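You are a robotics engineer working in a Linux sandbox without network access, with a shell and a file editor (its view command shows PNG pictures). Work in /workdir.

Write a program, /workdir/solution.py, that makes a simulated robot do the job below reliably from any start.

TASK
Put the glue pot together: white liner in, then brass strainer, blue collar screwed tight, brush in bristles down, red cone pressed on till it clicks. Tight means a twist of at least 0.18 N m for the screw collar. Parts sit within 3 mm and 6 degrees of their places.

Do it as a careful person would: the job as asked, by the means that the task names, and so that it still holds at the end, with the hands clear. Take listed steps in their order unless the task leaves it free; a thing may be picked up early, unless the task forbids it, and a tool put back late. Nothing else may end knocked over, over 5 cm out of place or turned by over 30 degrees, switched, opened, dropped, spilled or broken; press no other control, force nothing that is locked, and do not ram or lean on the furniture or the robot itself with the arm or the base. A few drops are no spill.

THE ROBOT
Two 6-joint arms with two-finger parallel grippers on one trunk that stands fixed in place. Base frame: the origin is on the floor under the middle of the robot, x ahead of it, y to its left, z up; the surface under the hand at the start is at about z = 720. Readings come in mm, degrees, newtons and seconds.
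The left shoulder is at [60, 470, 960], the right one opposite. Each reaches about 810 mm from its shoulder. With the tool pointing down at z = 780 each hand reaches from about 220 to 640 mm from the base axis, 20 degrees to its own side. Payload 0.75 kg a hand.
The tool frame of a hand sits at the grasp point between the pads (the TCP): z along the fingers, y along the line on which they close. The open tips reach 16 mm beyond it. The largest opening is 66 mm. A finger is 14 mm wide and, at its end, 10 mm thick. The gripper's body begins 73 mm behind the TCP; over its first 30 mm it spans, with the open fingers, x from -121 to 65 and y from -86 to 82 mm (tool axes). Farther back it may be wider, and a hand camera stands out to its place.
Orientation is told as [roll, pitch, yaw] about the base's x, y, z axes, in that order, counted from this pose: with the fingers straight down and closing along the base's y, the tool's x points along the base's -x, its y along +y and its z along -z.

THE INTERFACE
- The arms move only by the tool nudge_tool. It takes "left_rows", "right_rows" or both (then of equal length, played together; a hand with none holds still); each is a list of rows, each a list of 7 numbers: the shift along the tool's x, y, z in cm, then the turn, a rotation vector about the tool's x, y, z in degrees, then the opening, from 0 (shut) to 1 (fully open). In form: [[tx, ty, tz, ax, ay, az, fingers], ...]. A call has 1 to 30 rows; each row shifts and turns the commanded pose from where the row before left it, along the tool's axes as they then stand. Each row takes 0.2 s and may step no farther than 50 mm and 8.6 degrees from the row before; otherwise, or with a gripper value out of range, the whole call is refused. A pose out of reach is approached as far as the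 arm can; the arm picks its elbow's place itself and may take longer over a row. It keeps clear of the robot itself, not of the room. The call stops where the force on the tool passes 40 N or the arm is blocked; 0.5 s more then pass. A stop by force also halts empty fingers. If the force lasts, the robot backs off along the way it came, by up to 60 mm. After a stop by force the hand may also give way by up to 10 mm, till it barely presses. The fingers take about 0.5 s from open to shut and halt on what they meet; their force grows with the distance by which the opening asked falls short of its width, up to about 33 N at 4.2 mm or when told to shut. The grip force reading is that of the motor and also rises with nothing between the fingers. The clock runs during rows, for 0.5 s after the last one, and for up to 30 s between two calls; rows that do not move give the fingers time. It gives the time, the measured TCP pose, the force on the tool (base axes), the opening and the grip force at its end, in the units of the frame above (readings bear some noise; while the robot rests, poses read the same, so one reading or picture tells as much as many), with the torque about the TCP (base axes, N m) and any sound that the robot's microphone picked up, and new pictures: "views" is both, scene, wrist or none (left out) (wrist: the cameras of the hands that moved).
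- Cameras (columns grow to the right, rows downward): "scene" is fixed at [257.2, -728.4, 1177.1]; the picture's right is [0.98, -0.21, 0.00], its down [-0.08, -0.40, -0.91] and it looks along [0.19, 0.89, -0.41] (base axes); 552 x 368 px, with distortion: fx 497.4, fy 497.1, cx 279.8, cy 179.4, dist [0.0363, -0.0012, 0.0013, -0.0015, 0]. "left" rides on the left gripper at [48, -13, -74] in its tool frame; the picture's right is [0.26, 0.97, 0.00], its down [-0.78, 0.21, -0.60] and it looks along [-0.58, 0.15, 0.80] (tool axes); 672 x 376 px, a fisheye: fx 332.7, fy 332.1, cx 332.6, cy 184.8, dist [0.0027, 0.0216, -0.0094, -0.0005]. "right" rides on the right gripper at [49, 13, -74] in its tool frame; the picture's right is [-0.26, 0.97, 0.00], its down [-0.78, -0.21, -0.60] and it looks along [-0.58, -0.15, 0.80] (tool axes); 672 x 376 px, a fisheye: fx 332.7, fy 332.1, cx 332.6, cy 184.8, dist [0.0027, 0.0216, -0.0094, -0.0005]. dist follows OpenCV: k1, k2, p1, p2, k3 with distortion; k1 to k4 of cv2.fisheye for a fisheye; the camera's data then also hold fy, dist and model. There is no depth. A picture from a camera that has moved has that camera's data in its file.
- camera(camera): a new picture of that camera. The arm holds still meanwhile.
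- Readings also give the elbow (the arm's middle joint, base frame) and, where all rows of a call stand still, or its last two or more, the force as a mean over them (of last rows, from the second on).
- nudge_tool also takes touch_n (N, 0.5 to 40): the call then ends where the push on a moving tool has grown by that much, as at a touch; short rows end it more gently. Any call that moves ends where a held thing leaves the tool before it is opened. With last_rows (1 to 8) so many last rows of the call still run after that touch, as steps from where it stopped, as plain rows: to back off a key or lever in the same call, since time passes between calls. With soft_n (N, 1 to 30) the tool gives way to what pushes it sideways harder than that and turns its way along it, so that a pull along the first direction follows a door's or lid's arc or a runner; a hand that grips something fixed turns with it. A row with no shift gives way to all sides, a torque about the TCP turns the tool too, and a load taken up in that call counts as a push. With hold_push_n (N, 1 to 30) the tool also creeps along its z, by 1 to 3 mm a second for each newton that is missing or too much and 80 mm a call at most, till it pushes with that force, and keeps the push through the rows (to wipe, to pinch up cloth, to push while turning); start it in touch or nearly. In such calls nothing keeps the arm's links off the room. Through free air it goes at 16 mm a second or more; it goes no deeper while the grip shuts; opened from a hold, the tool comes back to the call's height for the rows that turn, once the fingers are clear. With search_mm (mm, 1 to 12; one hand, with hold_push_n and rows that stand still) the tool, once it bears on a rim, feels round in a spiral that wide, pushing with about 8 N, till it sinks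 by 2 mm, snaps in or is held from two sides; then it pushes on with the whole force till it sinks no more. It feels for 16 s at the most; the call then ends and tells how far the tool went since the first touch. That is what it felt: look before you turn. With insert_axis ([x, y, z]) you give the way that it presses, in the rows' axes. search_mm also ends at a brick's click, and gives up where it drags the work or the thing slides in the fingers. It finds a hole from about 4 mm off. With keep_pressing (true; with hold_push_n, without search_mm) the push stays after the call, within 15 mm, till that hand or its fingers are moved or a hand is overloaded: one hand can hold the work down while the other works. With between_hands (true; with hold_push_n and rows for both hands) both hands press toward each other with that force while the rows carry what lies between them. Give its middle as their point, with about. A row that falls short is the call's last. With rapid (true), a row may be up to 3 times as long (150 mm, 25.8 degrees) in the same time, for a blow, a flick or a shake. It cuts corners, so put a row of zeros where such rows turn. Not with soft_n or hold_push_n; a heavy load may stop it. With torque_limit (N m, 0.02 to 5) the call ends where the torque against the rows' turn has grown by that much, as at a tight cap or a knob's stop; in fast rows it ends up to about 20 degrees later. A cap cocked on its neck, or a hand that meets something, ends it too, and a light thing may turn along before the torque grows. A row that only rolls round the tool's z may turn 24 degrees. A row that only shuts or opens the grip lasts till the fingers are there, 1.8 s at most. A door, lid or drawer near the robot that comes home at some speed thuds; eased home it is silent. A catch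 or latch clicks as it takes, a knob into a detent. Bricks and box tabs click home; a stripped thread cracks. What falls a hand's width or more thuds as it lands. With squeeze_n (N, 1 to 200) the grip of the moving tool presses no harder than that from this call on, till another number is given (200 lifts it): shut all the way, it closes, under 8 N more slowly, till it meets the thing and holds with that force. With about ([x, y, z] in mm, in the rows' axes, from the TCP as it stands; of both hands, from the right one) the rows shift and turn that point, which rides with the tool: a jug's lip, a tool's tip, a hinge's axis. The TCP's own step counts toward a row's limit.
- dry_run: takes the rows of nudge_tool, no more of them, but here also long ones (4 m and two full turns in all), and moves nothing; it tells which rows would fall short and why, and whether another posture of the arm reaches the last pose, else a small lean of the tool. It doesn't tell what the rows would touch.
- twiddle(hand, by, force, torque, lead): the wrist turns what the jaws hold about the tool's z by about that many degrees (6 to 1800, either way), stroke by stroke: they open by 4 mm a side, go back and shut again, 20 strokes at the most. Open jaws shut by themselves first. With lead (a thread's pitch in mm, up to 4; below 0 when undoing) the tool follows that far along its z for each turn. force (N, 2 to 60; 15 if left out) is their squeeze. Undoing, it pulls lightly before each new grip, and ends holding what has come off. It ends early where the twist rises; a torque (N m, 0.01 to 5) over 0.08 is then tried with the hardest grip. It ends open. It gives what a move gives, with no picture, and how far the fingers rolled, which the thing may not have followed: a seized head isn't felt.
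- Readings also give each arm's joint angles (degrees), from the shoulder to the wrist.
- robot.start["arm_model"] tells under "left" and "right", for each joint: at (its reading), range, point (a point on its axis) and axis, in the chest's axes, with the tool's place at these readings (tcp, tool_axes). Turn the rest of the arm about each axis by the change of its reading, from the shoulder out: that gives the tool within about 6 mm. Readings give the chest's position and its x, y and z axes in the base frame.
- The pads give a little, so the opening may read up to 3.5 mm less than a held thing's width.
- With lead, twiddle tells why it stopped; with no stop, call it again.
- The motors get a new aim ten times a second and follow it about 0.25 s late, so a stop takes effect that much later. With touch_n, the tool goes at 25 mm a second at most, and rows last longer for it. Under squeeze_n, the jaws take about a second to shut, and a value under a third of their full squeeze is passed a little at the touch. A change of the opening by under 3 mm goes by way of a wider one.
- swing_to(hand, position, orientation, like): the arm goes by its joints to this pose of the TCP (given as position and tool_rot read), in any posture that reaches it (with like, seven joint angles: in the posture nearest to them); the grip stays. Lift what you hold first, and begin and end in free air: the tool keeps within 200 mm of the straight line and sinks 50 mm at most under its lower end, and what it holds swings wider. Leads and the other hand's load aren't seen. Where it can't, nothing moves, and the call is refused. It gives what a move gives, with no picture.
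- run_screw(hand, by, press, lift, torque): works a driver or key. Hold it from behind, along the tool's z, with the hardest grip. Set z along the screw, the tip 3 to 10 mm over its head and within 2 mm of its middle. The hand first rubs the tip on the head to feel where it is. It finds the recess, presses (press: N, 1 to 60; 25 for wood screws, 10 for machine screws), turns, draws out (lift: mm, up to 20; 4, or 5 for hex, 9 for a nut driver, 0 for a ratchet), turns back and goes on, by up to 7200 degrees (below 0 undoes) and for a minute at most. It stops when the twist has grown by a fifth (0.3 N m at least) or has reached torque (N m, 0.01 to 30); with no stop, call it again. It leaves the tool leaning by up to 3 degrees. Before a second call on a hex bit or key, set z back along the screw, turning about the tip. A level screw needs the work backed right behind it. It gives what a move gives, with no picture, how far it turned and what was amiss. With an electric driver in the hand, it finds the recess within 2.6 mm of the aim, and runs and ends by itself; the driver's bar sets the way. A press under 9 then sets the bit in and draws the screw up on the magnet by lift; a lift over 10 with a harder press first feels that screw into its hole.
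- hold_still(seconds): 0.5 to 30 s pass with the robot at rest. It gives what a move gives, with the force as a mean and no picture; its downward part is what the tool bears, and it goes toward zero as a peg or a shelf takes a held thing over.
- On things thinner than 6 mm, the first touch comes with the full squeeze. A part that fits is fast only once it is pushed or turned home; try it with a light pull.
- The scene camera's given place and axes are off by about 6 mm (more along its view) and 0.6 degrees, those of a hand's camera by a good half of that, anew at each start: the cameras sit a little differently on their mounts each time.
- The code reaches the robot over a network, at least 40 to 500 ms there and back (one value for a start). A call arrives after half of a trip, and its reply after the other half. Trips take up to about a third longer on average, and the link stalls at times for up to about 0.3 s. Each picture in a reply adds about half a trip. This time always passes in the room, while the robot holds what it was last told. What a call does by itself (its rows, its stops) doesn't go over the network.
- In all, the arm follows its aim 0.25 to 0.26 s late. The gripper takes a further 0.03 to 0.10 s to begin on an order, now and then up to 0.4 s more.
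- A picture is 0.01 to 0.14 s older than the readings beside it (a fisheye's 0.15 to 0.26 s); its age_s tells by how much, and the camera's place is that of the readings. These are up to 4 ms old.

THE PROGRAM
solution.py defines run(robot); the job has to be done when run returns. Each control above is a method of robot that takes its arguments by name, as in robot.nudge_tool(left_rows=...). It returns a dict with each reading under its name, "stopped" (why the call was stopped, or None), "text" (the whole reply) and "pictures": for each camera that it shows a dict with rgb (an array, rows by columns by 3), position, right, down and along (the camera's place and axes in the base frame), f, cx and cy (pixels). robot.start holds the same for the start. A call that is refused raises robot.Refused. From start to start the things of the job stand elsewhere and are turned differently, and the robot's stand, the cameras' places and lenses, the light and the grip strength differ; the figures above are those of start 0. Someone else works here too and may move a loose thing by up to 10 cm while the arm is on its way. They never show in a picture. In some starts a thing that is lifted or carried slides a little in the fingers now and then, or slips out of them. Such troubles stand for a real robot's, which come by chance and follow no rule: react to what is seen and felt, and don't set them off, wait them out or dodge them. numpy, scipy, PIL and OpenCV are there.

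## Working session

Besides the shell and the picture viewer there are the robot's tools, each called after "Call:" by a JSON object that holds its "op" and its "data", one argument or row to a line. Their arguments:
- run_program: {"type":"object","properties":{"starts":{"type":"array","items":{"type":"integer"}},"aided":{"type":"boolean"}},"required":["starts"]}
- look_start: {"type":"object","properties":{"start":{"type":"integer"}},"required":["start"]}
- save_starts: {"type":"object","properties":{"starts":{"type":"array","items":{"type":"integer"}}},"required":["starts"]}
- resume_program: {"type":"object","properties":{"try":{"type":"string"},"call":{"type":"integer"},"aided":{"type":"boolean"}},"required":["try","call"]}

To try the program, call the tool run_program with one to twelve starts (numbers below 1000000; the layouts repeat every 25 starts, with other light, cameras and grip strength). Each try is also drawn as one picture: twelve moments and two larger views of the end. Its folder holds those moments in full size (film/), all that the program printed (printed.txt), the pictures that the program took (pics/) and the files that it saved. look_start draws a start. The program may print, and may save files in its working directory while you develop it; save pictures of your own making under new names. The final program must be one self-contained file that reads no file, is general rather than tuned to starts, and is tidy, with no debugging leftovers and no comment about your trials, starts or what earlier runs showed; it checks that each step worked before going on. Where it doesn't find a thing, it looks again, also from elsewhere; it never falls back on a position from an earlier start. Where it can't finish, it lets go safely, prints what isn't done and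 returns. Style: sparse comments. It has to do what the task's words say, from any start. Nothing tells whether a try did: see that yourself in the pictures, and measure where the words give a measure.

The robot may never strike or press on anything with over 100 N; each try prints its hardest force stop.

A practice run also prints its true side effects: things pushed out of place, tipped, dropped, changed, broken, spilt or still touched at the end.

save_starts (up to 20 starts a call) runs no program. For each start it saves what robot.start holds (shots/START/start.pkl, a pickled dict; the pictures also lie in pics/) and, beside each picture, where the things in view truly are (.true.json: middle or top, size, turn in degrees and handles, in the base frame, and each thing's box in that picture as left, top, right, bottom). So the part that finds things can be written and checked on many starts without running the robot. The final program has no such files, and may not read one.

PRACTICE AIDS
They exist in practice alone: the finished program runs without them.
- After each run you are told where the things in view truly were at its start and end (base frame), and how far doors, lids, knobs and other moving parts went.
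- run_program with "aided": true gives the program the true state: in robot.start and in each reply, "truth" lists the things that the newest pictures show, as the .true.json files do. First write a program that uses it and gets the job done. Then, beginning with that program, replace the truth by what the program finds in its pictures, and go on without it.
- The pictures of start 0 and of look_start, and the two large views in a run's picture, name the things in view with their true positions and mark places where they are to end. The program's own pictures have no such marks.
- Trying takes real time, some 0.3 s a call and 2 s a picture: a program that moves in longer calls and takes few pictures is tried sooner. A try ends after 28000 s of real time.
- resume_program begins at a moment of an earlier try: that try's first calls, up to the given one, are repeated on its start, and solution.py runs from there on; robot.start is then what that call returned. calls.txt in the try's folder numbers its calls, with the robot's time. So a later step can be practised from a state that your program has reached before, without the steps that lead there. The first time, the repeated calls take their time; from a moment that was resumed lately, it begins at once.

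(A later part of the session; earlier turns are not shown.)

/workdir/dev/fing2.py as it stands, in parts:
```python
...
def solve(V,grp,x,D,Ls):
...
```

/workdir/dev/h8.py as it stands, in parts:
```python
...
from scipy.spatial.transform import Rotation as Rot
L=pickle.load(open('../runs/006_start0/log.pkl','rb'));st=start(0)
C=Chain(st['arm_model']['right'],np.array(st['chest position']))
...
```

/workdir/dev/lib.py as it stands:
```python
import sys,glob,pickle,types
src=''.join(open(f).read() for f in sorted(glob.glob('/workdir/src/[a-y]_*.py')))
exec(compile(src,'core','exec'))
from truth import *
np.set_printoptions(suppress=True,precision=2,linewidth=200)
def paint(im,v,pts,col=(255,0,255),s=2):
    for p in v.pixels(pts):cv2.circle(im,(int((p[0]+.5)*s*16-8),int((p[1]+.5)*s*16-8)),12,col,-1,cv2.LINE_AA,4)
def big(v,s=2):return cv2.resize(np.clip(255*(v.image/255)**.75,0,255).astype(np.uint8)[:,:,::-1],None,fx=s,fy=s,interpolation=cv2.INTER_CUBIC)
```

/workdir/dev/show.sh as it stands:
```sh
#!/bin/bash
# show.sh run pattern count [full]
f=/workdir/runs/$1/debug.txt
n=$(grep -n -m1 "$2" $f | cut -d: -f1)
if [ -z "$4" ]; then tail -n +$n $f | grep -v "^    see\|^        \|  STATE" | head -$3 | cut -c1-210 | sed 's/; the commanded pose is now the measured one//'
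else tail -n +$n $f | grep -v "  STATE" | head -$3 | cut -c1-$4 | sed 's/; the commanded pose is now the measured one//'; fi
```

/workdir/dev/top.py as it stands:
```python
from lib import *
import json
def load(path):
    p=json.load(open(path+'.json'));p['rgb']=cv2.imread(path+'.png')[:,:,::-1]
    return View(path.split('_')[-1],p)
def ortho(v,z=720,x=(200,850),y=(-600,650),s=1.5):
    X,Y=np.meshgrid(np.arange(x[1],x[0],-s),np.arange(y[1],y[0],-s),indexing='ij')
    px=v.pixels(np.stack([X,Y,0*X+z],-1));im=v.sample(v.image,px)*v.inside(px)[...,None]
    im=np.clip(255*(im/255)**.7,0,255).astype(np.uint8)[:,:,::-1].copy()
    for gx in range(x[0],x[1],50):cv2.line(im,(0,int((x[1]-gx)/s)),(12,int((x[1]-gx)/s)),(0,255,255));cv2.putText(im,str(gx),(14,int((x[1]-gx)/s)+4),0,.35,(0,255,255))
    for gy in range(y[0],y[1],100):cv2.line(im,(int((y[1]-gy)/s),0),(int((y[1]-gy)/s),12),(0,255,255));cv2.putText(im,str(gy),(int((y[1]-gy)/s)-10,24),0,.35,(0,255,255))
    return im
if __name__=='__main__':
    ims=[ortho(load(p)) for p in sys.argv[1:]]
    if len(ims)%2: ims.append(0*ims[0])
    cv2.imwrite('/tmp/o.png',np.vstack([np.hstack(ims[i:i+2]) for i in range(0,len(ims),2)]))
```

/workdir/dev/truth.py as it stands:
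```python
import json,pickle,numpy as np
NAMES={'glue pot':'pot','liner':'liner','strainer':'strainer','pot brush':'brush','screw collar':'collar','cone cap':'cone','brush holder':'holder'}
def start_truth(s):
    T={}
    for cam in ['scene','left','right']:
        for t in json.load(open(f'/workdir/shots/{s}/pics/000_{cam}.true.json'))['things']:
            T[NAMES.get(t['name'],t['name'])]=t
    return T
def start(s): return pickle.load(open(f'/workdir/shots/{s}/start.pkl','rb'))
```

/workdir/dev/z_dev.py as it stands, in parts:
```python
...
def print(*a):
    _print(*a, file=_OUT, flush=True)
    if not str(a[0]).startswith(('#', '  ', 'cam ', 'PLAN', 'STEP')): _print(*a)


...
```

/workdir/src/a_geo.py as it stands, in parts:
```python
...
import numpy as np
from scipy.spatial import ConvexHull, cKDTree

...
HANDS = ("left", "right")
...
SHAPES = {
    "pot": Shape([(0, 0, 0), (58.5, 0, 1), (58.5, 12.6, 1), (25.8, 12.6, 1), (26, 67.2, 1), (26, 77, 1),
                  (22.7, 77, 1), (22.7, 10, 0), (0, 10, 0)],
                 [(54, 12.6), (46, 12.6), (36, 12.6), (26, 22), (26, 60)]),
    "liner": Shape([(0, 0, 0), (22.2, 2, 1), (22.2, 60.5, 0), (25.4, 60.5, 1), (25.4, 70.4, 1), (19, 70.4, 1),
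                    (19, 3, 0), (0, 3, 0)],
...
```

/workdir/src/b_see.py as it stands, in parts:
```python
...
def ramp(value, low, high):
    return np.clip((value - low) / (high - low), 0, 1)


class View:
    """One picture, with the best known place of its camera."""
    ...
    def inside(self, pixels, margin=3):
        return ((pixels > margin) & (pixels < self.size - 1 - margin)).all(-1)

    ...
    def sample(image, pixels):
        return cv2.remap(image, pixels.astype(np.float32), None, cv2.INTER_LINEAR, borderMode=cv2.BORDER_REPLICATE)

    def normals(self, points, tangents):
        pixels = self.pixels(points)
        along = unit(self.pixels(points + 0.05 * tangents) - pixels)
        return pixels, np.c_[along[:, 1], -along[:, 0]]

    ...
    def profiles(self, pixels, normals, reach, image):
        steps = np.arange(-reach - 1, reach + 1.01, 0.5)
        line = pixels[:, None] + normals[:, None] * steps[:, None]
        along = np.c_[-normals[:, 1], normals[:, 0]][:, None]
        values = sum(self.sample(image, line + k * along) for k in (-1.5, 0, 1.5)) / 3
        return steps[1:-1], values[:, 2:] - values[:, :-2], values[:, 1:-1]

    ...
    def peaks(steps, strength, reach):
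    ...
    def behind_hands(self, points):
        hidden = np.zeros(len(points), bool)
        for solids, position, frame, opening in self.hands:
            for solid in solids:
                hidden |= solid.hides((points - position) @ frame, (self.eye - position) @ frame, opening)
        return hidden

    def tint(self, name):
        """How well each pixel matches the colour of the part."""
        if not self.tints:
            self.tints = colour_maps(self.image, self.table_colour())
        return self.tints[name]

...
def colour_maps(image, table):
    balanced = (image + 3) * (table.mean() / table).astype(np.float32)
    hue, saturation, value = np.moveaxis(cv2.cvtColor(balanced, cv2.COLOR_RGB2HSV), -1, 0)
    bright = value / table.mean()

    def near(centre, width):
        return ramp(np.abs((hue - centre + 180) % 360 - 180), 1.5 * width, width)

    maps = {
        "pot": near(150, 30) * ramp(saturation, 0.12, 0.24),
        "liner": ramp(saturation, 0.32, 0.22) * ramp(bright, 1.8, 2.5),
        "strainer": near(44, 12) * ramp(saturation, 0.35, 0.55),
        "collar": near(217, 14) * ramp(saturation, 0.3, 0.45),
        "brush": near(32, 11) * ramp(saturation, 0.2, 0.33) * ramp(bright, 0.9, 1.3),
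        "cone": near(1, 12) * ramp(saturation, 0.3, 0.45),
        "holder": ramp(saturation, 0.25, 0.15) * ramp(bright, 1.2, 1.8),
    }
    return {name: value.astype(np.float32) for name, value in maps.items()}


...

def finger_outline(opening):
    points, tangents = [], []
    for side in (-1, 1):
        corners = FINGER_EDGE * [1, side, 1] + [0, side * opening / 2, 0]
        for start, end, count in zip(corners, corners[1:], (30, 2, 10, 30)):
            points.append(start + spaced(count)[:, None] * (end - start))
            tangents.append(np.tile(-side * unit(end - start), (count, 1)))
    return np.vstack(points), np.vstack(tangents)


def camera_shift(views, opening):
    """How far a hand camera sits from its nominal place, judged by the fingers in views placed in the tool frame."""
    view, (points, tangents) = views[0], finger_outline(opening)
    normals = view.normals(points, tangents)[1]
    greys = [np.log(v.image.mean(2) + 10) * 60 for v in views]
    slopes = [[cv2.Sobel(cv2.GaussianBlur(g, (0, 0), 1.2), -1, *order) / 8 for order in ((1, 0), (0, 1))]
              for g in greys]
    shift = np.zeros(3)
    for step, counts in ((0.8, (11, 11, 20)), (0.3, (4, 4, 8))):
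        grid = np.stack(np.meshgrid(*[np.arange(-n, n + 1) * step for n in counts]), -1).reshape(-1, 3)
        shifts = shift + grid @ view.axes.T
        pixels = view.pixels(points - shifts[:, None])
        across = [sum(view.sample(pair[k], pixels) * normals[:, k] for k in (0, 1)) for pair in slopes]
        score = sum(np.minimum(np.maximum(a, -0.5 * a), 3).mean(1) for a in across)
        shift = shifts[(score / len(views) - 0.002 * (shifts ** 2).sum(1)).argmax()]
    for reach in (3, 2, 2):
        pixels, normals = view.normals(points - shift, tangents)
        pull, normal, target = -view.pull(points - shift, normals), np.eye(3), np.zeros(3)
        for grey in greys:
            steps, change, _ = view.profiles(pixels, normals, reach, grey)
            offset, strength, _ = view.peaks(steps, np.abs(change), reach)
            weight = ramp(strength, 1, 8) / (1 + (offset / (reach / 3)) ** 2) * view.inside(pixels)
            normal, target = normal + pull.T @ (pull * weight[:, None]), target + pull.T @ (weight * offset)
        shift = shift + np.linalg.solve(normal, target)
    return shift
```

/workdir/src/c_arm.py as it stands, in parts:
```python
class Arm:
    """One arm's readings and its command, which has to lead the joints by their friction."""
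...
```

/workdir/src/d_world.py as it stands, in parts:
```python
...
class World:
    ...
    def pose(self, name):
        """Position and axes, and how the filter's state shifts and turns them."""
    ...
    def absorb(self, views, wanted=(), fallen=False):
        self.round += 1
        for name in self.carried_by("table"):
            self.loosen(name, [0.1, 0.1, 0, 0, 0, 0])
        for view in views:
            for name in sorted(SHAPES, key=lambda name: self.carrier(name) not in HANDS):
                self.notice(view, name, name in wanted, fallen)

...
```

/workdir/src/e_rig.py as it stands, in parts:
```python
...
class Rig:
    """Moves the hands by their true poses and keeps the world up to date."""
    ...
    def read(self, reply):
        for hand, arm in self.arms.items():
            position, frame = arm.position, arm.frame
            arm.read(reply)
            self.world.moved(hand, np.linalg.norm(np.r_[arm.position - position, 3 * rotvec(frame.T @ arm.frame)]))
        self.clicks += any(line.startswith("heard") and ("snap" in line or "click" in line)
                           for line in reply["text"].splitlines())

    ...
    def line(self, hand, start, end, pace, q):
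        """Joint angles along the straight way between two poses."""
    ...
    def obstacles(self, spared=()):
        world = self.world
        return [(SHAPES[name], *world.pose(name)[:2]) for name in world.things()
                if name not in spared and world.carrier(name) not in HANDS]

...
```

View /workdir/runs/018_start11/pics/000_right.png

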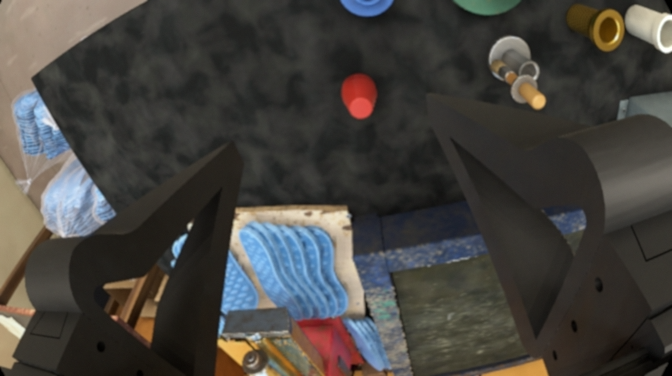

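```bash
cd /workdir && dev/show.sh 018_start5 "#172 " 42 330 | grep -v "^    see"; echo; dev/show.sh 018_start20 "STEP insert liner" 22 330
```

```text
#172 t501.2 nudge l n11 hold_p=5 p[516.7 116.  847.4] F[-3.   2.6  8.3] Tz0.0 op40.3/32.2 
        pot*[514.7 115.3 721.8][0. 0.] T[-3.7  1.7 -1.3]t0y161 | bru?[515.9 113.3 752.9][ 0.6 -0.3] at[ 1.2 -2.  31.1] T[-3.4  1.  -0.7]t0y15 | con*[516.  114.7 822. ][ 0.2 -0.3] in[12.5 -0.4 22.6][-20.9   0.6 -53.3] pot[  1.4  -0.6 100.2] T[-4.1  1.5 -1. ]t2y-138
    seating cone [0.2 1.5 0.4]
#174 t505.3 nudge l n2  p[516.5 115.7 847.4] F[0.1 0.9 0.1] Tz-0.01 op62.3/0.1 
#175 t507.3 nudge l n6  p[514.1 117.5 873. ] F[-0.4  0.9 -4.8] Tz-0.09 op62.3/0.0 
        pot*[514.7 115.3 721.8][-0. -0.] T[-3.7  0.7 -1.3]t0y161 | con*[514.9 115.3 822.6][-0.1 -0.2] at[  0.2   0.  100.8] T[-3.9  0.8 -0.6]t0y-138
STEP push_home cone left
    seating cone [0.8 0.2 0.2]
#177 t514.5 nudge l n22  p[510.9 118.7 925.2] F[-12.2  10.1  -1.2] Tz0.0 op31.8/32.8 
#178 t517.0 nudge l n9  p[516.8 120.3 922.2] F[11.6 -8.3 13.3] Tz-0.03 op31.8/33.1 
    miss [ 5.4 21.2  2.4]
#179 t519.6 nudge l n10  p[517.1 119.4 922. ] F[10.1 -4.1 20.5] Tz0.01 op31.7/32.9 
    miss [ 5.2 21.   1.8]
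#180 t522.1 nudge l n9  p[518.  118.9 921.1] F[11.9 -4.8 32.8] Tz-0.03 op31.8/32.8 
    miss [ 6.2 20.2  2.8]
#181 t523.9 nudge l n10  p[511.8 121.3 901.3] F[ 9.5 -8.8 -0.7] Tz-0.03 op0.8/0.1 ['heard: thud', 'stops so far: 1, the hardest at 40 N', 'stopped in row 6 (left hand): the force on the tool passed its limit at 40 N (the readings are from after the stop)']
With the cone: stopped in row 6 (left hand): the force on the tool passed its limit at 40 N (the readings are from after the stop).
STEP push_home cone left
    seating cone [0.8 0.2 0.2]
#182 t525.8 nudge l n6  p[514.4 117.3 955.9] F[ 9.4 -6.6 -0.6] Tz0.01 op9.3/0.1 ['heard: thud, thud', 'stops so far: 1, the hardest at 40 N']
#183 t528.4 nudge l n10  p[510.7 119.5 896.9] F[ 15.4 -12.5   1.7] Tz0.01 op9.3/0.0 ['stops so far: 1, the hardest at 40 N']
    miss [2.5 4.2 0.8]
#184 t531.0 nudge l n10  p[514.1 118.9 899.9] F[ 16.4 -11.5   1.2] Tz-0.01 op9.3/0.0 ['stops so far: 1, the hardest at 40 N']
    miss [2.1 1.1 0.1]
#185 t533.6 nudge l n10  p[511.7 118.3 900.8] F[ 16.  -12.3   1.8] Tz-0.04 op9.3/0.1 ['stops so far: 1, the hardest at 40 N']
    miss [0.7 0.2 0.3]
#186 ['stops so far: 1, the hardest at 40 N']
        pot*[514.7 115.3 721.7][-0. -0.] T[-3.7  0.7 -1.2]t0y161 | con?[514.9 115.4 822.6][-0.1 -0.2] at[  0.2   0.  100.8] T[-561.9   79.7 -786.6]t101y166
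    miss [0.7 0.  0.3]
#187 t539.5 nudge l n16 hold_p=22 p[517.4 113.4 881.4] F[ 2.  -1.1 24.1] Tz0.03 op9.8/3.5 ['stops so far: 1, the hardest at 40 N']
#188 t541.1 nudge l n7  p[517.  113.3 890.5] F[ 5.3 -5.4  1.7] Tz0.01 op9.4/0.0 ['stops so far: 1, the hardest at 40 N', 'stopped in row 5 (left hand): the held thing left the tool']
With the cone: stopped in row 5 (left hand): the held thing left the tool.
STEP push_home cone left
    seating cone [-0.  0.  0.]
#189 t543.8 nudge l n10  p[512.9 118.  932. ] F[-8.1  6.  -0.1] Tz0.0 op9.4/0.1 ['stops so far: 1, the hardest at 40 N']
#190 t546.2 nudge l n9  p[511.8 117.8 897.6] F[ 16.3 -12.6   1.9] Tz0.02 op9.4/0.0 ['stops so far: 1, the hardest at 40 N']
    miss [0.6 2.5 0.4]
#191 ['stops so far: 1, the hardest at 40 N']

STEP insert liner left
#22 t83.8 nudge l n16  p[374.9 145.5 888.2] F[-6.6  7.4 -0.6] Tz0.0 op48.3/31.6 
    see #23 l:lin(391,0.66,6.0) l:pot(222,0.70,3.0) l:col(107,0.93,1.7) l:con(57,0.94,1.9) r:lin(69,0.81,2.5) r:pot(171,0.83,1.1) r:col(77,0.75,1.4) r:bru(76,0.88,1.7) r:con(45,0.94,1.5) r:hol(72,0.63,1.7)
        pot*[376.2 137.  717.5][-0.1  0. ] T[-6.2  3.   3. ]t0y-90 | lin*[376.9 135.4 821.8][0.4 2.5] in[-0.6 -0.9 68.9][  2.    2.  -57.2] pot[  0.6  -1.6 104.3] T[-5.1  6.1  3. ]t0y53
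#24 t89.5 nudge l n9  p[376.2 143.1 869.7] F[ 1.2 -1.4  2.8] Tz-0.05 op48.3/31.2 
    miss [3.  1.5 0.4]
#25 t92.2 nudge l n9  p[372.6 145.1 869.5] F[ 1.6 -0.7  3.1] Tz0.01 op48.3/31.6 
    miss [2.  1.2 0.3]
#26 t94.8 nudge l n9  p[374.4 142.8 866.7] F[ 1.6 -2.   3.3] Tz-0.03 op48.3/31.7 
    miss [1.8 1.6 0.3]
#27 t97.8 nudge l n10  p[374.1 146.4 869.2] F[ 1.8 -2.   2.5] Tz-0.02 op48.3/31.8 
    miss [2.7 0.9 0.4]
#28 t100.5 nudge l n9  p[374.  142.3 866.2] F[ 2.7 -1.6  2. ] Tz-0.04 op48.3/32.1 
    miss [2.1 2.1 0.3]
#29 t103.3 nudge l n10  p[374.2 145.7 869.8] F[ 0.6 -0.7  3.2] Tz-0.07 op48.3/31.6 
    miss [1.8 1.5 0.2]
    see #30 l:lin(392,0.67,5.8) l:pot(250,0.65,1.4) l:col(67,0.99,0.8) l:con(82,0.95,1.7) r:lin(68,0.84,1.6) r:pot(157,0.81,1.3) r:col(77,0.73,1.1) r:bru(76,0.88,2.1) r:con(45,0.95,1.8) r:hol(72,0.67,1.3)
        pot*[376.  136.8 717.6][-0.1  0. ] T[-6.   3.2  2.9]t0y-90 | lin*[376.2 138.1 802.4][0.1 0.9] in[-0.9 -0.8 69. ][  2.7   2.7 -57.2] pot[ 0.2  1.2 84.8] T[-5.2  5.4  3.4]t3y53
    miss [1.2 0.8 0.9]
    seating liner [68.   1.2  0.9]
#31 t112.7 nudge l n28 hold_p=5 p[374.3 144.3 860.8] F[ 0.6 -1.4  9.2] Tz0.01 op48.3/31.6 
    seating liner [59.4  1.1  1.1]
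```

```bash
cd /workdir && grep -v "miss\|STATE" runs/018_start20/debug.txt | head -48 | cut -c1-300; ls runs/018_start20/pics | sed -n '1,60p' | grep png | tr '\n' ' '
```

```text
    see #0 s:pot(204,0.91,0.6) s:lin(90,0.98,0.4) s:str(74,0.85,0.8) s:col(112,0.90,1.7) s:bru(72,0.92,2.3) s:con(55,0.98,1.7) r:pot(233,0.82,0.7) r:lin(114,0.90,2.0) r:col(217,0.91,2.5) r:bru(78,0.79,1.4) r:con(67,0.96,2.1) l:pot(126,0.95,1.4) l:lin(102,0.90,1.5) l:str(78,0.84,0.9)
        pot*[371.9 140.4 720.7][ 0. -0.]
#1 t10.6 nudge l n17  p[ 327.9  303.7 1052. ] F[-8.4  3.7 -3.6] Tz0.04 op66.0/0.2 
#3 t16.3 nudge l n17  p[367.7 203.6 983.6] F[ 2.1 -1.4  3.9] Tz0.05 op66.0/0.0 
    see #4 l:pot(314,0.86,1.8) l:lin(59,0.91,1.6) l:col(119,0.88,1.5) l:con(60,0.94,1.4) l:hol(132,0.88,0.7)
        pot*[375.8 140.6 720.4][-0.  0.] T[-5.7 -0.6  0.1]t0y-90
cam before [ 46.5  -9.9 -73.9]
cam after [ 42.7  -9.1 -67.6]
#5 t29.7 nudge l n25  p[357.2 441.5 987.5] F[0.6 0.  4.8] Tz-0.05 op66.0/0.0 
    see #6 l:pot(250,0.80,2.9) l:lin(155,0.87,2.3) l:str(136,0.79,2.1) l:col(95,0.80,2.5) l:bru(62,0.84,2.3) l:con(40,0.96,1.0) l:hol(96,0.81,1.4)
        pot*[379.7 139.9 717.8][-0.  0.] T[-9.7  0.1  2.7]t0y-90
#7 t36.7 nudge r n20  p[ 321.6 -296.4 1056.4] F[7.7 4.5 1.5] Tz-0.1 op66.0/0.0 
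#9 t41.9 nudge r n15  p[ 361.2 -192.8  995.8] F[7.9 6.1 1.7] Tz-0.06 op66.0/0.1 
    see #10 r:col(124,0.80,1.5) r:bru(63,0.89,1.6) r:con(59,0.91,1.9) r:hol(38,0.83,1.2)
        pot?[379.  139.3 718. ][-0.  0.] T[-8.9  0.7  2.5]t0y-90
cam before [ 45.   11.1 -73. ]
cam after [ 47.3  10.1 -73. ]
#11 t51.8 nudge r n19  p[ 354.8 -367.   988.9] F[ 6.3 -0.1  0.5] Tz0.06 op66.0/0.1 
    see #12 r:pot(170,0.76,0.6) r:lin(59,0.71,1.3) r:col(77,0.76,1.8) r:bru(76,0.89,1.7) r:con(45,0.95,1.8) r:hol(72,0.62,0.9)
        pot*[376.9 136.8 718. ][-0.  0.] T[-6.9  3.2  2.5]t0y-90
STEP pick liner
PLAN liner left tilt 0 cost 0 heading -40
#13 t63.0 nudge l n17  p[382.2 297.7 831.9] F[-6.2  3.   0.9] Tz-0.02 op66.0/0.0 
    see #14 l:pot(133,0.83,1.9) l:lin(269,0.88,1.5) l:str(97,0.91,1.0) l:con(32,0.67,1.7) l:hol(173,0.78,0.8)
        pot*[377.  136.8 717.4][-0.  0.] T[-7.   3.2  3.1]t0y-90 | lin*[385.4 291.2 717.3][-0.  0.] T[-8.4  2.8  2.5]t0y59
#15 t67.5 nudge l n9  p[380.6 297.  807.9] F[ 1.7 -0.7  2.8] Tz0.01 op66.0/0.2 
    see #16 l:pot(120,0.81,1.5) l:lin(329,0.81,1.7) l:str(148,0.95,1.5) l:con(31,0.65,2.1) l:hol(183,0.78,0.7)
        pot*[376.7 136.9 717.1][-0. -0.] T[-6.7  3.1  3.4]t0y-90 | lin*[385.1 291.2 717. ][-0.  0.] T[-8.1  2.8  2.8]t0y59
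#17 t71.5 nudge l n6  p[382.1 299.6 784.7] F[-0.7  0.3  2.1] Tz-0.05 op66.0/0.1 
    see #18 l:pot(74,0.71,2.2) l:lin(425,0.72,0.5) l:str(183,0.90,0.9) l:con(26,0.68,1.7) l:hol(189,0.81,1.3)
        pot*[376.9 137.  717. ][-0. -0.] T[-6.9  3.   3.5]t0y-90 | lin*[385.1 291.3 716.9][-0.  0.] T[-8.1  2.7  2.9]t0y59
#19 t75.3 nudge l n2  p[381.2 299.5 784.3] F[-1.2  0.6  3.9] Tz-0.01 op48.4/32.8 
#20 t77.5 nudge l n6  p[382.5 299.2 809. ] F[-0.5  0.8 -6. ] Tz0.05 op48.4/32.5 
    see #21 l:lin(399,0.69,6.1) l:pot(69,0.93,2.9) l:str(140,0.91,1.5) l:hol(171,0.77,1.0)
        pot*[376.8 136.9 717.1][-0.1 -0. ] T[-6.7  3.1  3.4]t0y-90 | lin?[386.8 291.5 742.1][-0.1 -0.1] in[ 1.8 -1.2 68.8][  0.1   0.2 -57.3] T[-5.8  5.6  3.7]t0y61
STEP insert liner left
#22 t83.8 nudge l n16  p[374.9 145.5 888.2] F[-6.6  7.4 -0.6] Tz0.0 op48.3/31.6 
    see #23 l:lin(391,0.66,6.0) l:pot(222,0.70,3.0) l:col(107,0.93,1.7) l:con(57,0.94,1.9) r:lin(69,0.81,2.5) r:pot(171,0.83,1.1) r:col(77,0.75,1.4) r:bru(76,0.88,1.7) r:con(45,0.94,1.5) r:hol(72,0.63,1.7)
        pot*[376.2 137.  717.5][-0.1  0. ] T[-6.2  3.   3. ]t0y-90 | lin*[376.9 135.4 821.8][0.4 2.5] in[-0.6 -0.9 68.9][  2.    2.  -57.2] pot[  0.6  -1.6 104.3] T[-5.1  6.1  3. ]t0y53
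#24 t89.5 nudge l n9  p[376.2 143.1 869.7] F[ 1.2 -1.4  2.8] Tz-0.05 op48.3/31.2 
#25 t92.2 nudge l n9  p[372.6 145.1 869.5] F[ 1.6 -0.7  3.1] Tz0.01 op48.3/31.6 
#26 t94.8 nudge l n9  p[374.4 142.8 866.7] F[ 1.6 -2.   3.3] Tz-0.03 op48.3/31.7 
#27 t97.8 nudge l n10  p[374.1 146.4 869.2] F[ 1.8 -2.   2.5] Tz-0.02 op48.3/31.8 
#28 t100.5 nudge l n9  p[374.  142.3 866.2] F[ 2.7 -1.6  2. ] Tz-0.04 op48.3/32.1 
#29 t103.3 nudge l n10  p[374.2 145.7 869.8] F[ 0.6 -0.7  3.2] Tz-0.07 op48.3/31.6 
    see #30 l:lin(392,0.67,5.8) l:pot(250,0.65,1.4) l:col(67,0.99,0.8) l:con(82,0.95,1.7) r:lin(68,0.84,1.6) r:pot(157,0.81,1.3) r:col(77,0.73,1.1) r:bru(76,0.88,2.1) r:con(45,0.95,1.8) r:hol(72,0.67,1.3)
        pot*[376.  136.8 717.6][-0.1  0. ] T[-6.   3.2  2.9]t0y-90 | lin*[376.2 138.1 802.4][0.1 0.9] in[-0.9 -0.8 69. ][  2.7   2.7 -57.2] pot[ 0.2  1.2 84.8] T[-5.2  5.4  3.4]t3y53
    seating liner [68.   1.2  0.9]
000_left.png 000_right.png 000_scene.png 003_left.png 006_left.png 009_left.png 012_right.png 015_right.png 018_right.png 021_left.png 023_left.png 026_left.png 030_left.png 033_left.png 033_right.png 043_left.png 043_right.png 052_left.png 052_right.png 055_left.png 055_right.png 059_left.png 059_right.png 064_left.png 064_right.png 067_left.png 067_right.png 070_left.png 070_right.png 074_left.png 
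```

```bash
cd /workdir/dev && cat > fc.py <<'E'
from lib import *
import json
from top import load
def views_of(run,hand):
    fs=sorted(glob.glob(f'/workdir/runs/{run}/pics/*_{hand}.png'))[:3]
    return [load(f[:-4]) for f in fs]
def log(run):return pickle.load(open(f'/workdir/runs/{run}/log.pkl','rb'))
def setup(run,hand):
    L=log(run);st=L[0][2];vs=views_of(run,hand);arm=Arm(hand,st)
    base=(vs[0].eye-arm.position)@arm.frame;fr=arm.frame.T@vs[0].axes
    for v in vs:v.eye,v.axes=base,fr
    return vs,base,arm.opening
if __name__=='__main__':
    vs,base,op=setup(sys.argv[1],sys.argv[2]);sh=camera_shift(vs,op);print(base,sh,base+sh)
    ims=[]
    for v in vs[:2]:
        im=cv2.resize(np.clip(255*(v.image/255)**.45,0,255).astype(np.uint8)[:,:,::-1],None,fx=2,fy=2,interpolation=cv2.INTER_CUBIC)
        paint(im,v,finger_outline(op)[0]-sh);ims.append(im[100:])
    cv2.imwrite('/tmp/o.png',np.vstack(ims))
E
OMP_NUM_THREADS=1 python fc.py 018_start20 left; grep -H "^cam" ../runs/018_*/debug.txt ../runs/017*/debug.txt | sed 's/..\/runs\///; s/\/debug.txt:cam//' | paste - - - - | sed 's/018_start[0-9]* after/->/g; s/before//g'
```

```text
[ 47.64 -12.33 -74.73] [-3.06  0.36 -0.68] [ 44.59 -11.97 -75.41]
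018_start0  [ 50.6 -15.4 -77.5]	-> [ 53.  -15.3 -77. ]	018_start0  [ 50.1  13.7 -73.2]	-> [ 50.9  14.3 -75.9]
018_start1  [ 45.9  -9.1 -74.8]	-> [ 46.4 -12.5 -69.5]	018_start1  [ 43.5  12.4 -75. ]	-> [ 44.5  13.4 -73.2]
018_start11  [ 45.8 -11.8 -74.9]	-> [ 48.2 -10.3 -75.4]	018_start11  [ 52.3  15.6 -73.8]	-> [ 51.8  14.7 -81.5]
018_start12  [ 48.1 -10.7 -74.5]	-> [ 46.6  -9.8 -71.6]	018_start12  [ 45.8  10.9 -75.5]	-> [ 52.9  13.5 -73.3]
018_start13  [ 47.5 -11.9 -77.9]	-> [ 47.9 -11.9 -75.2]	018_start13  [ 50.8  13.7 -74.6]	-> [ 50.8  13.1 -81.5]
018_start18  [ 44.3 -11.4 -72.6]	-> [ 44.1 -11.9 -71.1]	018_start18  [ 52.8  13.8 -72. ]	-> [ 53.5  14.8 -77.1]
018_start20  [ 46.5  -9.9 -73.9]	-> [ 42.7  -9.1 -67.6]	018_start20  [ 45.   11.1 -73. ]	-> [ 47.3  10.1 -73. ]
018_start3  [ 48.  -14.4 -75.9]	-> [ 50.7 -13.9 -80.2]	018_start3  [ 47.9  16.1 -73.9]	-> [ 48.2  13.8 -76.5]
018_start4  [ 48.2 -10.2 -73.8]	-> [ 46.1  -7.9 -76.1]	018_start4  [ 49.7  12.6 -74.7]	-> [ 48.5   8.9 -70.7]
018_start5  [ 45.3 -13.5 -72.9]	-> [ 44.7 -13.4 -70.9]	018_start5  [ 48.6  12.6 -72.7]	-> [ 48.9  11.4 -75.7]
018_start7  [ 45.4 -13.6 -77.4]	-> [ 45.2 -16.1 -70.7]	018_start7  [ 49.5  14.  -73.3]	-> [ 51.   14.3 -74.9]
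018_start9  [ 53.2 -12.5 -71.3]	-> [ 56.3 -13.3 -78.7]	018_start9  [ 49.3  15.7 -74.4]	-> [ 51.7  15.4 -74.8]
017_start0  [ 50.3 -15.5 -77.3]	017_start0 after [ 53.  -15.3 -76.9]	017_start0  [ 50.2  13.6 -73.4]	017_start0 after [ 50.9  14.3 -75.9]
017_start2  [ 45.8 -11.9 -74. ]	017_start2 after [ 46.  -11.8 -73. ]	017_start2  [ 46.3  15.3 -73.8]	017_start2 after [ 47.1  15.6 -77.5]
017_start3  [ 48.2 -14.6 -76. ]	017_start3 after [ 50.8 -13.9 -80.1]	017_start3  [ 48.2  15.9 -74.1]	017_start3 after [ 48.3  13.8 -76.5]
```

View /tmp/o.png

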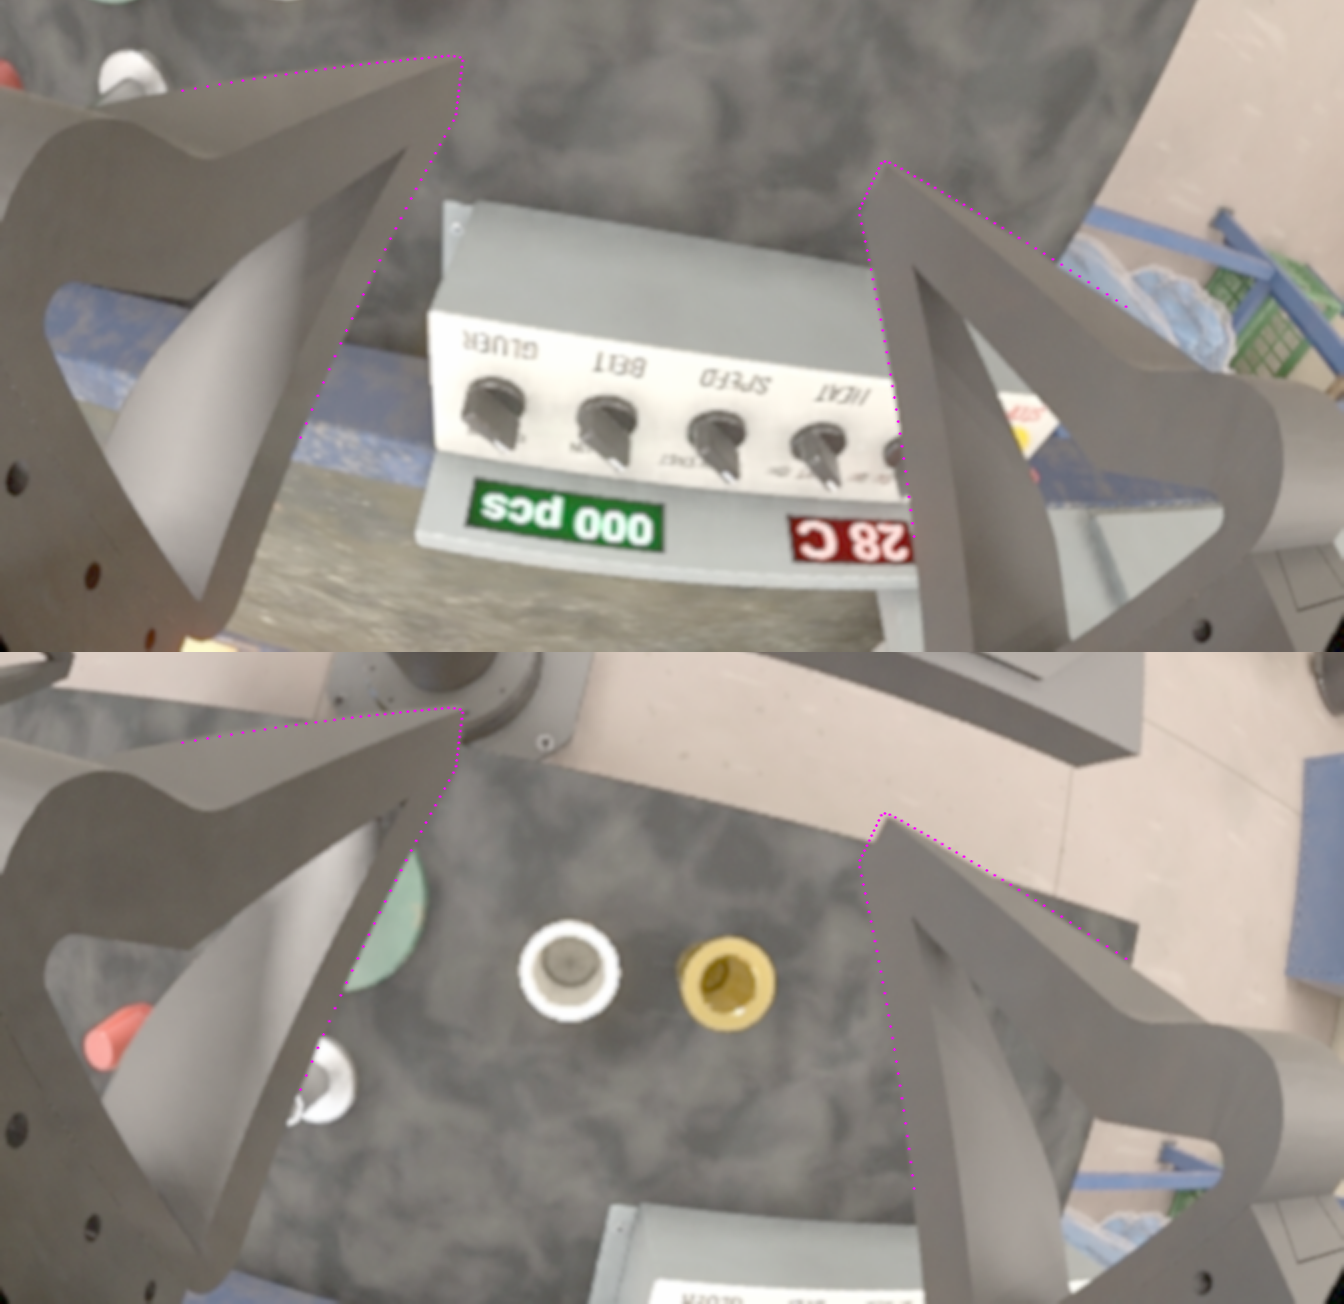

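```bash
cd /workdir/dev && cat > fc2.py <<'E'
from fc import *
rng=np.random.default_rng(0)
for run in sorted(glob.glob('/workdir/runs/018_*'))+['/workdir/runs/017_start2']:
    run=run.split('/')[-1]
    for hand in HANDS:
        vs,base,op=setup(run,hand);fr=vs[0].axes;out=[]
        for k in range(5):
            b=base+rng.normal(size=3)*2*(k>0)
            for v in vs:v.eye=b
            out.append(b+camera_shift(vs,op))
        out=np.array(out);print(run,hand[0],np.median(out,0)-base,'dev',np.linalg.norm(out-np.median(out,0),axis=1),flush=True)
E
OMP_NUM_THREADS=1 python fc2.py
```

```text
018_start0 l [ 5.29 -3.49 -2.09] dev [0.   0.02 0.07 0.03 0.  ]
018_start0 r [ 2.92  1.79 -2.32] dev [0.02 0.   0.   0.02 0.  ]
018_start1 l [-2.84 -0.79  5.73] dev [0.01 0.   0.02 0.   0.  ]
018_start1 r [-3.86  0.07  0.37] dev [0.01 0.01 0.08 0.06 0.  ]
018_start11 l [-0.24  2.44 -0.49] dev [0.01 0.02 0.   0.06 0.05]
018_start11 r [ 3.71  0.54 -8.01] dev [0.01 0.01 0.01 0.01 0.01]
018_start12 l [-1.36  2.18  4.01] dev [0.   0.04 0.   0.01 0.  ]
018_start12 r [ 2.81 -1.03  5.86] dev [7.09 7.11 0.01 0.15 0.06]
018_start13 l [-1.45  0.67  0.25] dev [0.01 0.02 0.02 0.03 0.  ]
018_start13 r [ 2.21 -1.37 -8.52] dev [0.   0.07 0.01 0.01 0.09]
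018_start18 l [-5.09  1.8   3.65] dev [0.02 0.01 0.01 0.01 0.02]
018_start18 r [ 4.25  1.91 -3.58] dev [0.   0.01 0.01 0.   0.  ]
018_start20 l [-3.08  0.36 -0.68] dev [0.02 0.05 8.68 0.25 0.09]
018_start20 r [-0.83 -2.34  0.79] dev [0.02 0.04 0.03 0.02 0.01]
018_start3 l [ 2.92 -0.2  -5.73] dev [0.   0.04 0.01 0.02 0.07]
018_start3 r [-0.77  1.82 -3.2 ] dev [0.05 0.   0.11 0.04 0.02]
018_start4 l [-3.24  5.84 -1.16] dev [0.01 0.   0.03 0.01 0.  ]
018_start4 r [-1.52 -3.61  3.32] dev [0.06 0.1  0.05 8.85 9.12]
018_start5 l [-4.66  0.12  3.44] dev [0.04 0.11 0.04 0.16 0.01]
018_start5 r [-0.6  -0.76 -2.36] dev [0.09 0.12 0.05 0.04 0.  ]
018_start7 l [-4.33 -3.49  4.67] dev [0.01 0.01 0.08 0.   0.09]
018_start7 r [ 2.27  0.15 -1.3 ] dev [0.   0.01 0.01 0.   0.  ]
018_start9 l [11.84 -1.71 -7.92] dev [ 0.04  0.   19.76  0.    0.05]
018_start9 r [ 3.79  3.02 -1.51] dev [0.01 0.01 0.01 0.   0.02]
017_start2 l [-1.79  1.82  1.61] dev [0.01 0.01 0.   0.01 0.  ]
017_start2 r [-1.75  3.64 -4.  ] dev [0. 0. 0. 0. 0.]
```

```bash
cd /workdir && cat > dev/ed.py <<'E'
def sub(path,a,b):
    path='/workdir/src/'+path
    s=open(path).read(); assert s.count(a)==1,(path,a,s.count(a)); open(path,'w').write(s.replace(a,b))
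def between(path,a,b,new):
    path='/workdir/src/'+path
    s=open(path).read(); assert s.count(a)==1,(path,a,s.count(a)); i=s.index(a); j=s.index(b,i+1) if b else len(s)
    open(path,'w').write(s[:i]+new+s[j:])
E
cd dev && python - <<'E'
from ed import *
between('b_see.py','    shift = np.zeros(3)\n    for step, counts','    for reach in (3, 2, 2):','''
    def best(starts, step, counts, keep):
        grid = np.stack(np.meshgrid(*[np.arange(-n, n + 1) * step for n in counts]), -1).reshape(-1, 3)
        shifts, scores = (starts[:, None] + grid @ view.axes.T).reshape(-1, 3), []
        for batch in np.array_split(shifts, 1 + len(shifts) // 10000):
            pixels = view.pixels(points - batch[:, None])
            across = [sum(view.sample(pair[k], pixels) * normals[:, k] for k in (0, 1)) for pair in slopes]
            score = sum(np.minimum(np.maximum(a, -0.5 * a), 3).mean(1) for a in across)
            scores.append(score / len(views) - 0.0005 * (batch ** 2).sum(1))
        return shifts[np.argsort(np.concatenate(scores))[-keep:]]

    shift = best(best(np.zeros((1, 3)), np.array(0.6), (15, 15, 33), 150), 0.2, (2, 2, 2), 1)[0]
''')
sub('b_see.py','np.array(0.6)','0.6')
E
time OMP_NUM_THREADS=1 python fc2.py
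```

```text
018_start0 l [ 5.33 -3.48 -2.19] dev [0.01 0.02 0.04 0.1  0.  ]
018_start0 r [ 2.93  1.79 -2.33] dev [0. 0. 0. 0. 0.]
018_start1 l [-2.84 -0.79  5.73] dev [0.01 0.02 0.   0.   0.02]
018_start1 r [-3.86  0.06  0.4 ] dev [0.   0.03 0.04 0.02 0.08]
018_start11 l [-0.24  2.44 -0.49] dev [0.04 0.   0.01 0.01 0.06]
018_start11 r [ 3.71  0.54 -8.  ] dev [0.01 0.01 0.   0.01 0.02]
018_start12 l [-1.36  2.18  4.  ] dev [0.02 0.   0.03 0.   0.01]
018_start12 r [ 2.8  -1.03  5.94] dev [0.12 7.2  0.09 0.01 0.01]
018_start13 l [-1.46  0.67  0.25] dev [0.   0.02 0.   0.02 0.  ]
018_start13 r [ 2.22 -1.37 -8.49] dev [0.01 0.03 0.03 0.   0.01]
018_start18 l [-5.09  1.8   3.65] dev [0.01 0.01 0.   0.01 0.01]
018_start18 r [ 4.25  1.91 -3.58] dev [0. 0. 0. 0. 0.]
018_start20 l [-5.43  3.12  7.23] dev [0.06 0.02 0.   8.94 0.02]
018_start20 r [-0.83 -2.34  0.8 ] dev [0.01 0.02 0.01 0.01 0.  ]
018_start3 l [ 2.91 -0.2  -5.7 ] dev [0.02 0.   0.02 0.01 0.03]
018_start3 r [-0.76  1.81 -3.23] dev [0.02 0.05 0.   0.02 0.01]
018_start4 l [-3.24  5.85 -1.14] dev [0.01 0.02 0.   0.04 0.01]
018_start4 r [-1.57 -3.61  3.42] dev [0.03 0.08 0.13 0.02 0.01]
018_start5 l [-4.67  0.09  3.52] dev [0.04 0.1  0.07 0.   0.02]
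018_start5 r [-0.59 -0.76 -2.38] dev [0.01 0.02 0.01 0.   0.12]
018_start7 l [-4.33 -3.49  4.67] dev [0.03 0.04 0.03 0.02 0.  ]
018_start7 r [ 2.27  0.15 -1.31] dev [0.01 0.   0.   0.   0.01]
018_start9 l [11.85 -1.71 -7.96] dev [0.   0.02 0.01 0.   0.01]
018_start9 r [ 3.79  3.02 -1.51] dev [0.01 0.   0.01 0.   0.  ]
017_start2 l [-1.79  1.82  1.62] dev [0.   0.   0.   0.   0.01]
017_start2 r [-1.74  3.64 -4.  ] dev [0.   0.01 0.01 0.   0.  ]
real	8m20.844s
user	8m53.119s
sys	0m36.204s
```

```bash
cd /workdir/dev && python - <<'E'
from ed import *
between('b_see.py','def camera_shift(views, opening):',None,'''def camera_shift(views, openings):
    """How far a hand camera sits from its nominal place, judged by the fingers in views placed in the tool frame."""
    shots = []
    for view, opening in zip(views, openings):
        grey = np.log(view.image.mean(2) + 10) * 60
        slopes = [cv2.Sobel(cv2.GaussianBlur(grey, (0, 0), 1.2), -1, *order) / 8 for order in ((1, 0), (0, 1))]
        shots.append((view, grey, slopes, *finger_outline(opening)))

    def best(starts, step, counts, keep):
        grid = np.stack(np.meshgrid(*[np.arange(-n, n + 1) * step for n in counts]), -1).reshape(-1, 3)
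        shifts = (starts[:, None] + grid @ views[0].axes.T).reshape(-1, 3)
        score = -0.002 * (shifts ** 2).sum(1)
        for view, _, slopes, points, tangents in shots:
            pixels, normals = view.pixels(points[::2] - shifts[:, None]), view.normals(points[::2], tangents[::2])[1]
            across = sum(view.sample(slopes[k], pixels) * normals[:, k] for k in (0, 1))
            score += np.minimum(np.maximum(across, -0.5 * across), 3).mean(1)
        return shifts[np.argsort(score)[-keep:]]

    shift = best(best(np.zeros((1, 3)), 0.7, (12, 12, 24), 100), 0.25, (2, 2, 2), 1)[0]
    for reach in (3, 2, 2):
        normal, target = np.eye(3), np.zeros(3)
        for view, grey, _, points, tangents in shots:
            pixels, normals = view.normals(points - shift, tangents)
            steps, change, _ = view.profiles(pixels, normals, reach, grey)
            offset, strength, _ = view.peaks(steps, np.abs(change), reach)
            weight = ramp(strength, 1, 8) / (1 + (offset / (reach / 3)) ** 2) * view.inside(pixels)
            pull = -view.pull(points - shift, normals)
            normal, target = normal + pull.T @ (pull * weight[:, None]), target + pull.T @ (weight * offset)
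        shift = shift + np.linalg.solve(normal, target)
    return shift


''')
E
cat > fc3.py <<'E'
from fc import *
import time
rng=np.random.default_rng(0)
def pics(run,hand):
    L=log(run);fs=sorted(glob.glob(f'/workdir/runs/{run}/pics/*_{hand}.png'))
    rs=[l[2] for l in L if hand in l[2]['pictures']]
    assert len(fs)==len(rs),(len(fs),len(rs))
    return list(zip(fs,rs))
for run,hand in [('018_start20','left'),('018_start12','right'),('018_start4','right'),('018_start9','left'),('018_start11','right'),('018_start7','left')]:
    vs,base,op=setup(run,hand);fr=vs[0].axes;P=pics(run,hand)
    cand=[(f,r) for f,r in P if 30<r[hand+'_opening']<42 and r[hand+'_finger_force']<3] or [(f,r) for f,r in P if 30<r[hand+'_opening']<52]
    f,r=cand[0];v=load(f[:-4]);v.axes=fr;vs[2]=v;ops=[op,op,r[hand+'_opening']];out=[];t=time.time()
    for k in range(6):
        b=base+rng.normal(size=3)*2*(k>0)
        for v in vs:v.eye=b
        out.append(b+camera_shift(vs,ops))
    out=np.array(out);print(run,hand[0],ops[2],np.median(out,0)-base,'dev',np.linalg.norm(out-np.median(out,0),axis=1),(time.time()-t)/6,flush=True)
E
OMP_NUM_THREADS=1 python fc3.py
```

```text
018_start20 l 48.4 [-3.07  0.35 -0.93] dev [0.07 0.14 0.05 0.07 0.13 0.09] 5.1216832002003985
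018_start12 r 35.8 [ 5.32  1.61 -0.31] dev [0.12 0.07 0.07 0.08 0.09 0.09] 4.180335680643718
018_start4 r 35.9 [ 0.86 -0.84 -4.37] dev [0.08 0.02 0.01 0.   0.03 0.01] 4.403104583422343
018_start9 l 36.0 [11.83 -1.68 -7.94] dev [0.02 0.01 0.01 0.   0.01 0.01] 3.6571146647135415
018_start11 r 36.2 [ 3.74  0.57 -8.07] dev [0.01 0.03 0.01 0.01 0.02 0.03] 4.697884480158488
018_start7 l 35.9 [-4.39 -3.46  4.95] dev [0.02 0.03 0.01 0.01 0.01 0.01] 3.6183692614237466
```

```bash
cd /workdir/dev && python - <<'E'
from ed import *
sub('a_geo.py','from scipy.spatial import','from scipy import ndimage\nfrom scipy.spatial import')
sub('b_see.py','''        "holder": ramp(saturation, 0.25, 0.15) * ramp(bright, 1.2, 1.8),
''','''        "holder": ramp(saturation, 0.25, 0.15) * ramp(bright, 1.2, 1.8),
        "table": ramp(saturation, 0.3, 0.15) * ramp(bright, 1.8, 1.4),
''')
sub('b_see.py','def finger_outline(opening):','''class Chart:
    """Where the table is bare but for the things of the job. What else lies beyond its front edge is machine."""
    STEP, FIRST = 5, np.array([150, -650])

    def __init__(self, views, things, height):
        cells = np.moveaxis(np.indices((150, 260)), 0, -1) * self.STEP + self.FIRST
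        points = np.c_[cells.reshape(-1, 2), np.full(cells[..., 0].size, height)]
        votes = np.zeros(cells.shape[:2])
        for view in views:
            vote = 2 * view.tint("table") - 1
            for shape, base, frame in things:
                corners = view.pixels(1.15 * shape.hull @ frame.T + base).round().astype(np.int32)
                cv2.fillConvexPoly(vote, cv2.convexHull(corners), 0)
            pixels = view.pixels(points)
            seen = view.inside(pixels) & ~view.behind_hands(points)
            votes += view.sample(vote, pixels.reshape(cells.shape)) * seen.reshape(votes.shape)
        taken = sum(np.linalg.norm(cells - base[:2], axis=2) < shape.radius + 12 for shape, base, _ in things) > 0
        patches = ndimage.label(ndimage.binary_opening((votes > 0) | taken, iterations=3))[0]
        bare = ndimage.binary_fill_holes(np.isin(patches, patches[taken & (patches > 0)]))
        front = cells[..., 0] < np.mean([base[0] for _, base, _ in things])
        self.to_edge, self.to_machine = (self.STEP * ndimage.distance_transform_edt(m) for m in (bare, bare | front))
        self.places = points[bare.ravel() & (cells % 15 == self.FIRST % 15).all(2).ravel()]

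    def read(self, distances, points):
        return ndimage.map_coordinates(distances, ((points[:, :2] - self.FIRST) / self.STEP).T, order=1, mode="nearest")


def finger_outline(opening):''')
E
cat > replay.py <<'E'
from fc import *
class Replay:
    """feeds the logged replies back"""
    Refused=RuntimeError
    def __init__(s,run):
        s.L=log(run);s.n=0;fs={c:iter(sorted(glob.glob(f'/workdir/runs/{run}/pics/*_{c}.png'))) for c in('left','right','scene')}
        s.files=[{c:next(fs[c]) for c in l[2]['pictures']} for l in s.L];s.start=s.get(0)
    def get(s,n):
        r=dict(s.L[n][2]);r['pictures']={c:dict(p,rgb=cv2.imread(s.files[n][c])[:,:,::-1]) for c,p in r['pictures'].items()};return r
def survey_world(run,upto=12):
    R=Replay(run);rig=Rig(R);w=rig.world;st=[View(c,R.start['pictures'][c]) for c in('scene','right','left')];w.absorb(st);kept=[st[0]]
    for n in range(1,upto+1):
        r=R.get(n);rig.read(r);vs=[View(c,p) for c,p in r['pictures'].items()]
        if vs:w.absorb(vs,SHAPES);kept+=vs
    st[0].eye,st[0].axes,_=w.pose('scene camera')
    return rig,kept
E
cat > ch.py <<'E'
from replay import *
import time
ims=[]
for run in sys.argv[1:]:
    rig,vs=survey_world(run);w=rig.world;t=time.time();C=Chart(vs,rig.obstacles(),w.pose('table')[0][2]);print(run,time.time()-t)
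    im=np.zeros(C.to_edge.shape+(3,),np.uint8);im[C.to_edge>0]=(90,90,90);im[C.to_machine==0]=(0,0,160)
    T={t['name']:t for l in log(run) for t in l[2].get('truth') or []};sw=T['gluer switch']['centre']
    def px(x,y):return int((y+650)/5),int((x-150)/5)
    cv2.rectangle(im,px(sw[0]-45,sw[1]-35),px(sw[0]+90,sw[1]+400),(255,255,255));cv2.line(im,px(sw[0]-325,-650),px(sw[0]-325,650),(0,255,0));cv2.line(im,px(sw[0]+90,-650),px(sw[0]+90,650),(255,120,0))
    for sh,b,f in rig.obstacles():cv2.circle(im,px(*b[:2]),int(sh.radius/5),(0,255,255))
    ims.append(cv2.resize(im[::-1,::-1],None,fx=2,fy=2,interpolation=0))
while len(ims)%3:ims.append(0*ims[0])
cv2.imwrite('/tmp/o.png',np.vstack([np.hstack(ims[i:i+3]) for i in range(0,len(ims),3)]))
E
OMP_NUM_THREADS=1 python ch.py $(cd ../runs; ls -d 018_*)
```

```text
018_start0 1.6524136066436768
018_start1 1.690392017364502
018_start11 1.7843661308288574
018_start12 1.7298352718353271
018_start13 1.7614173889160156
018_start18 1.7783701419830322
018_start20 1.5931923389434814
018_start3 1.6833524703979492
018_start4 1.637037992477417
018_start5 1.9038746356964111
018_start7 1.68648362159729
018_start9 1.6890857219696045
```

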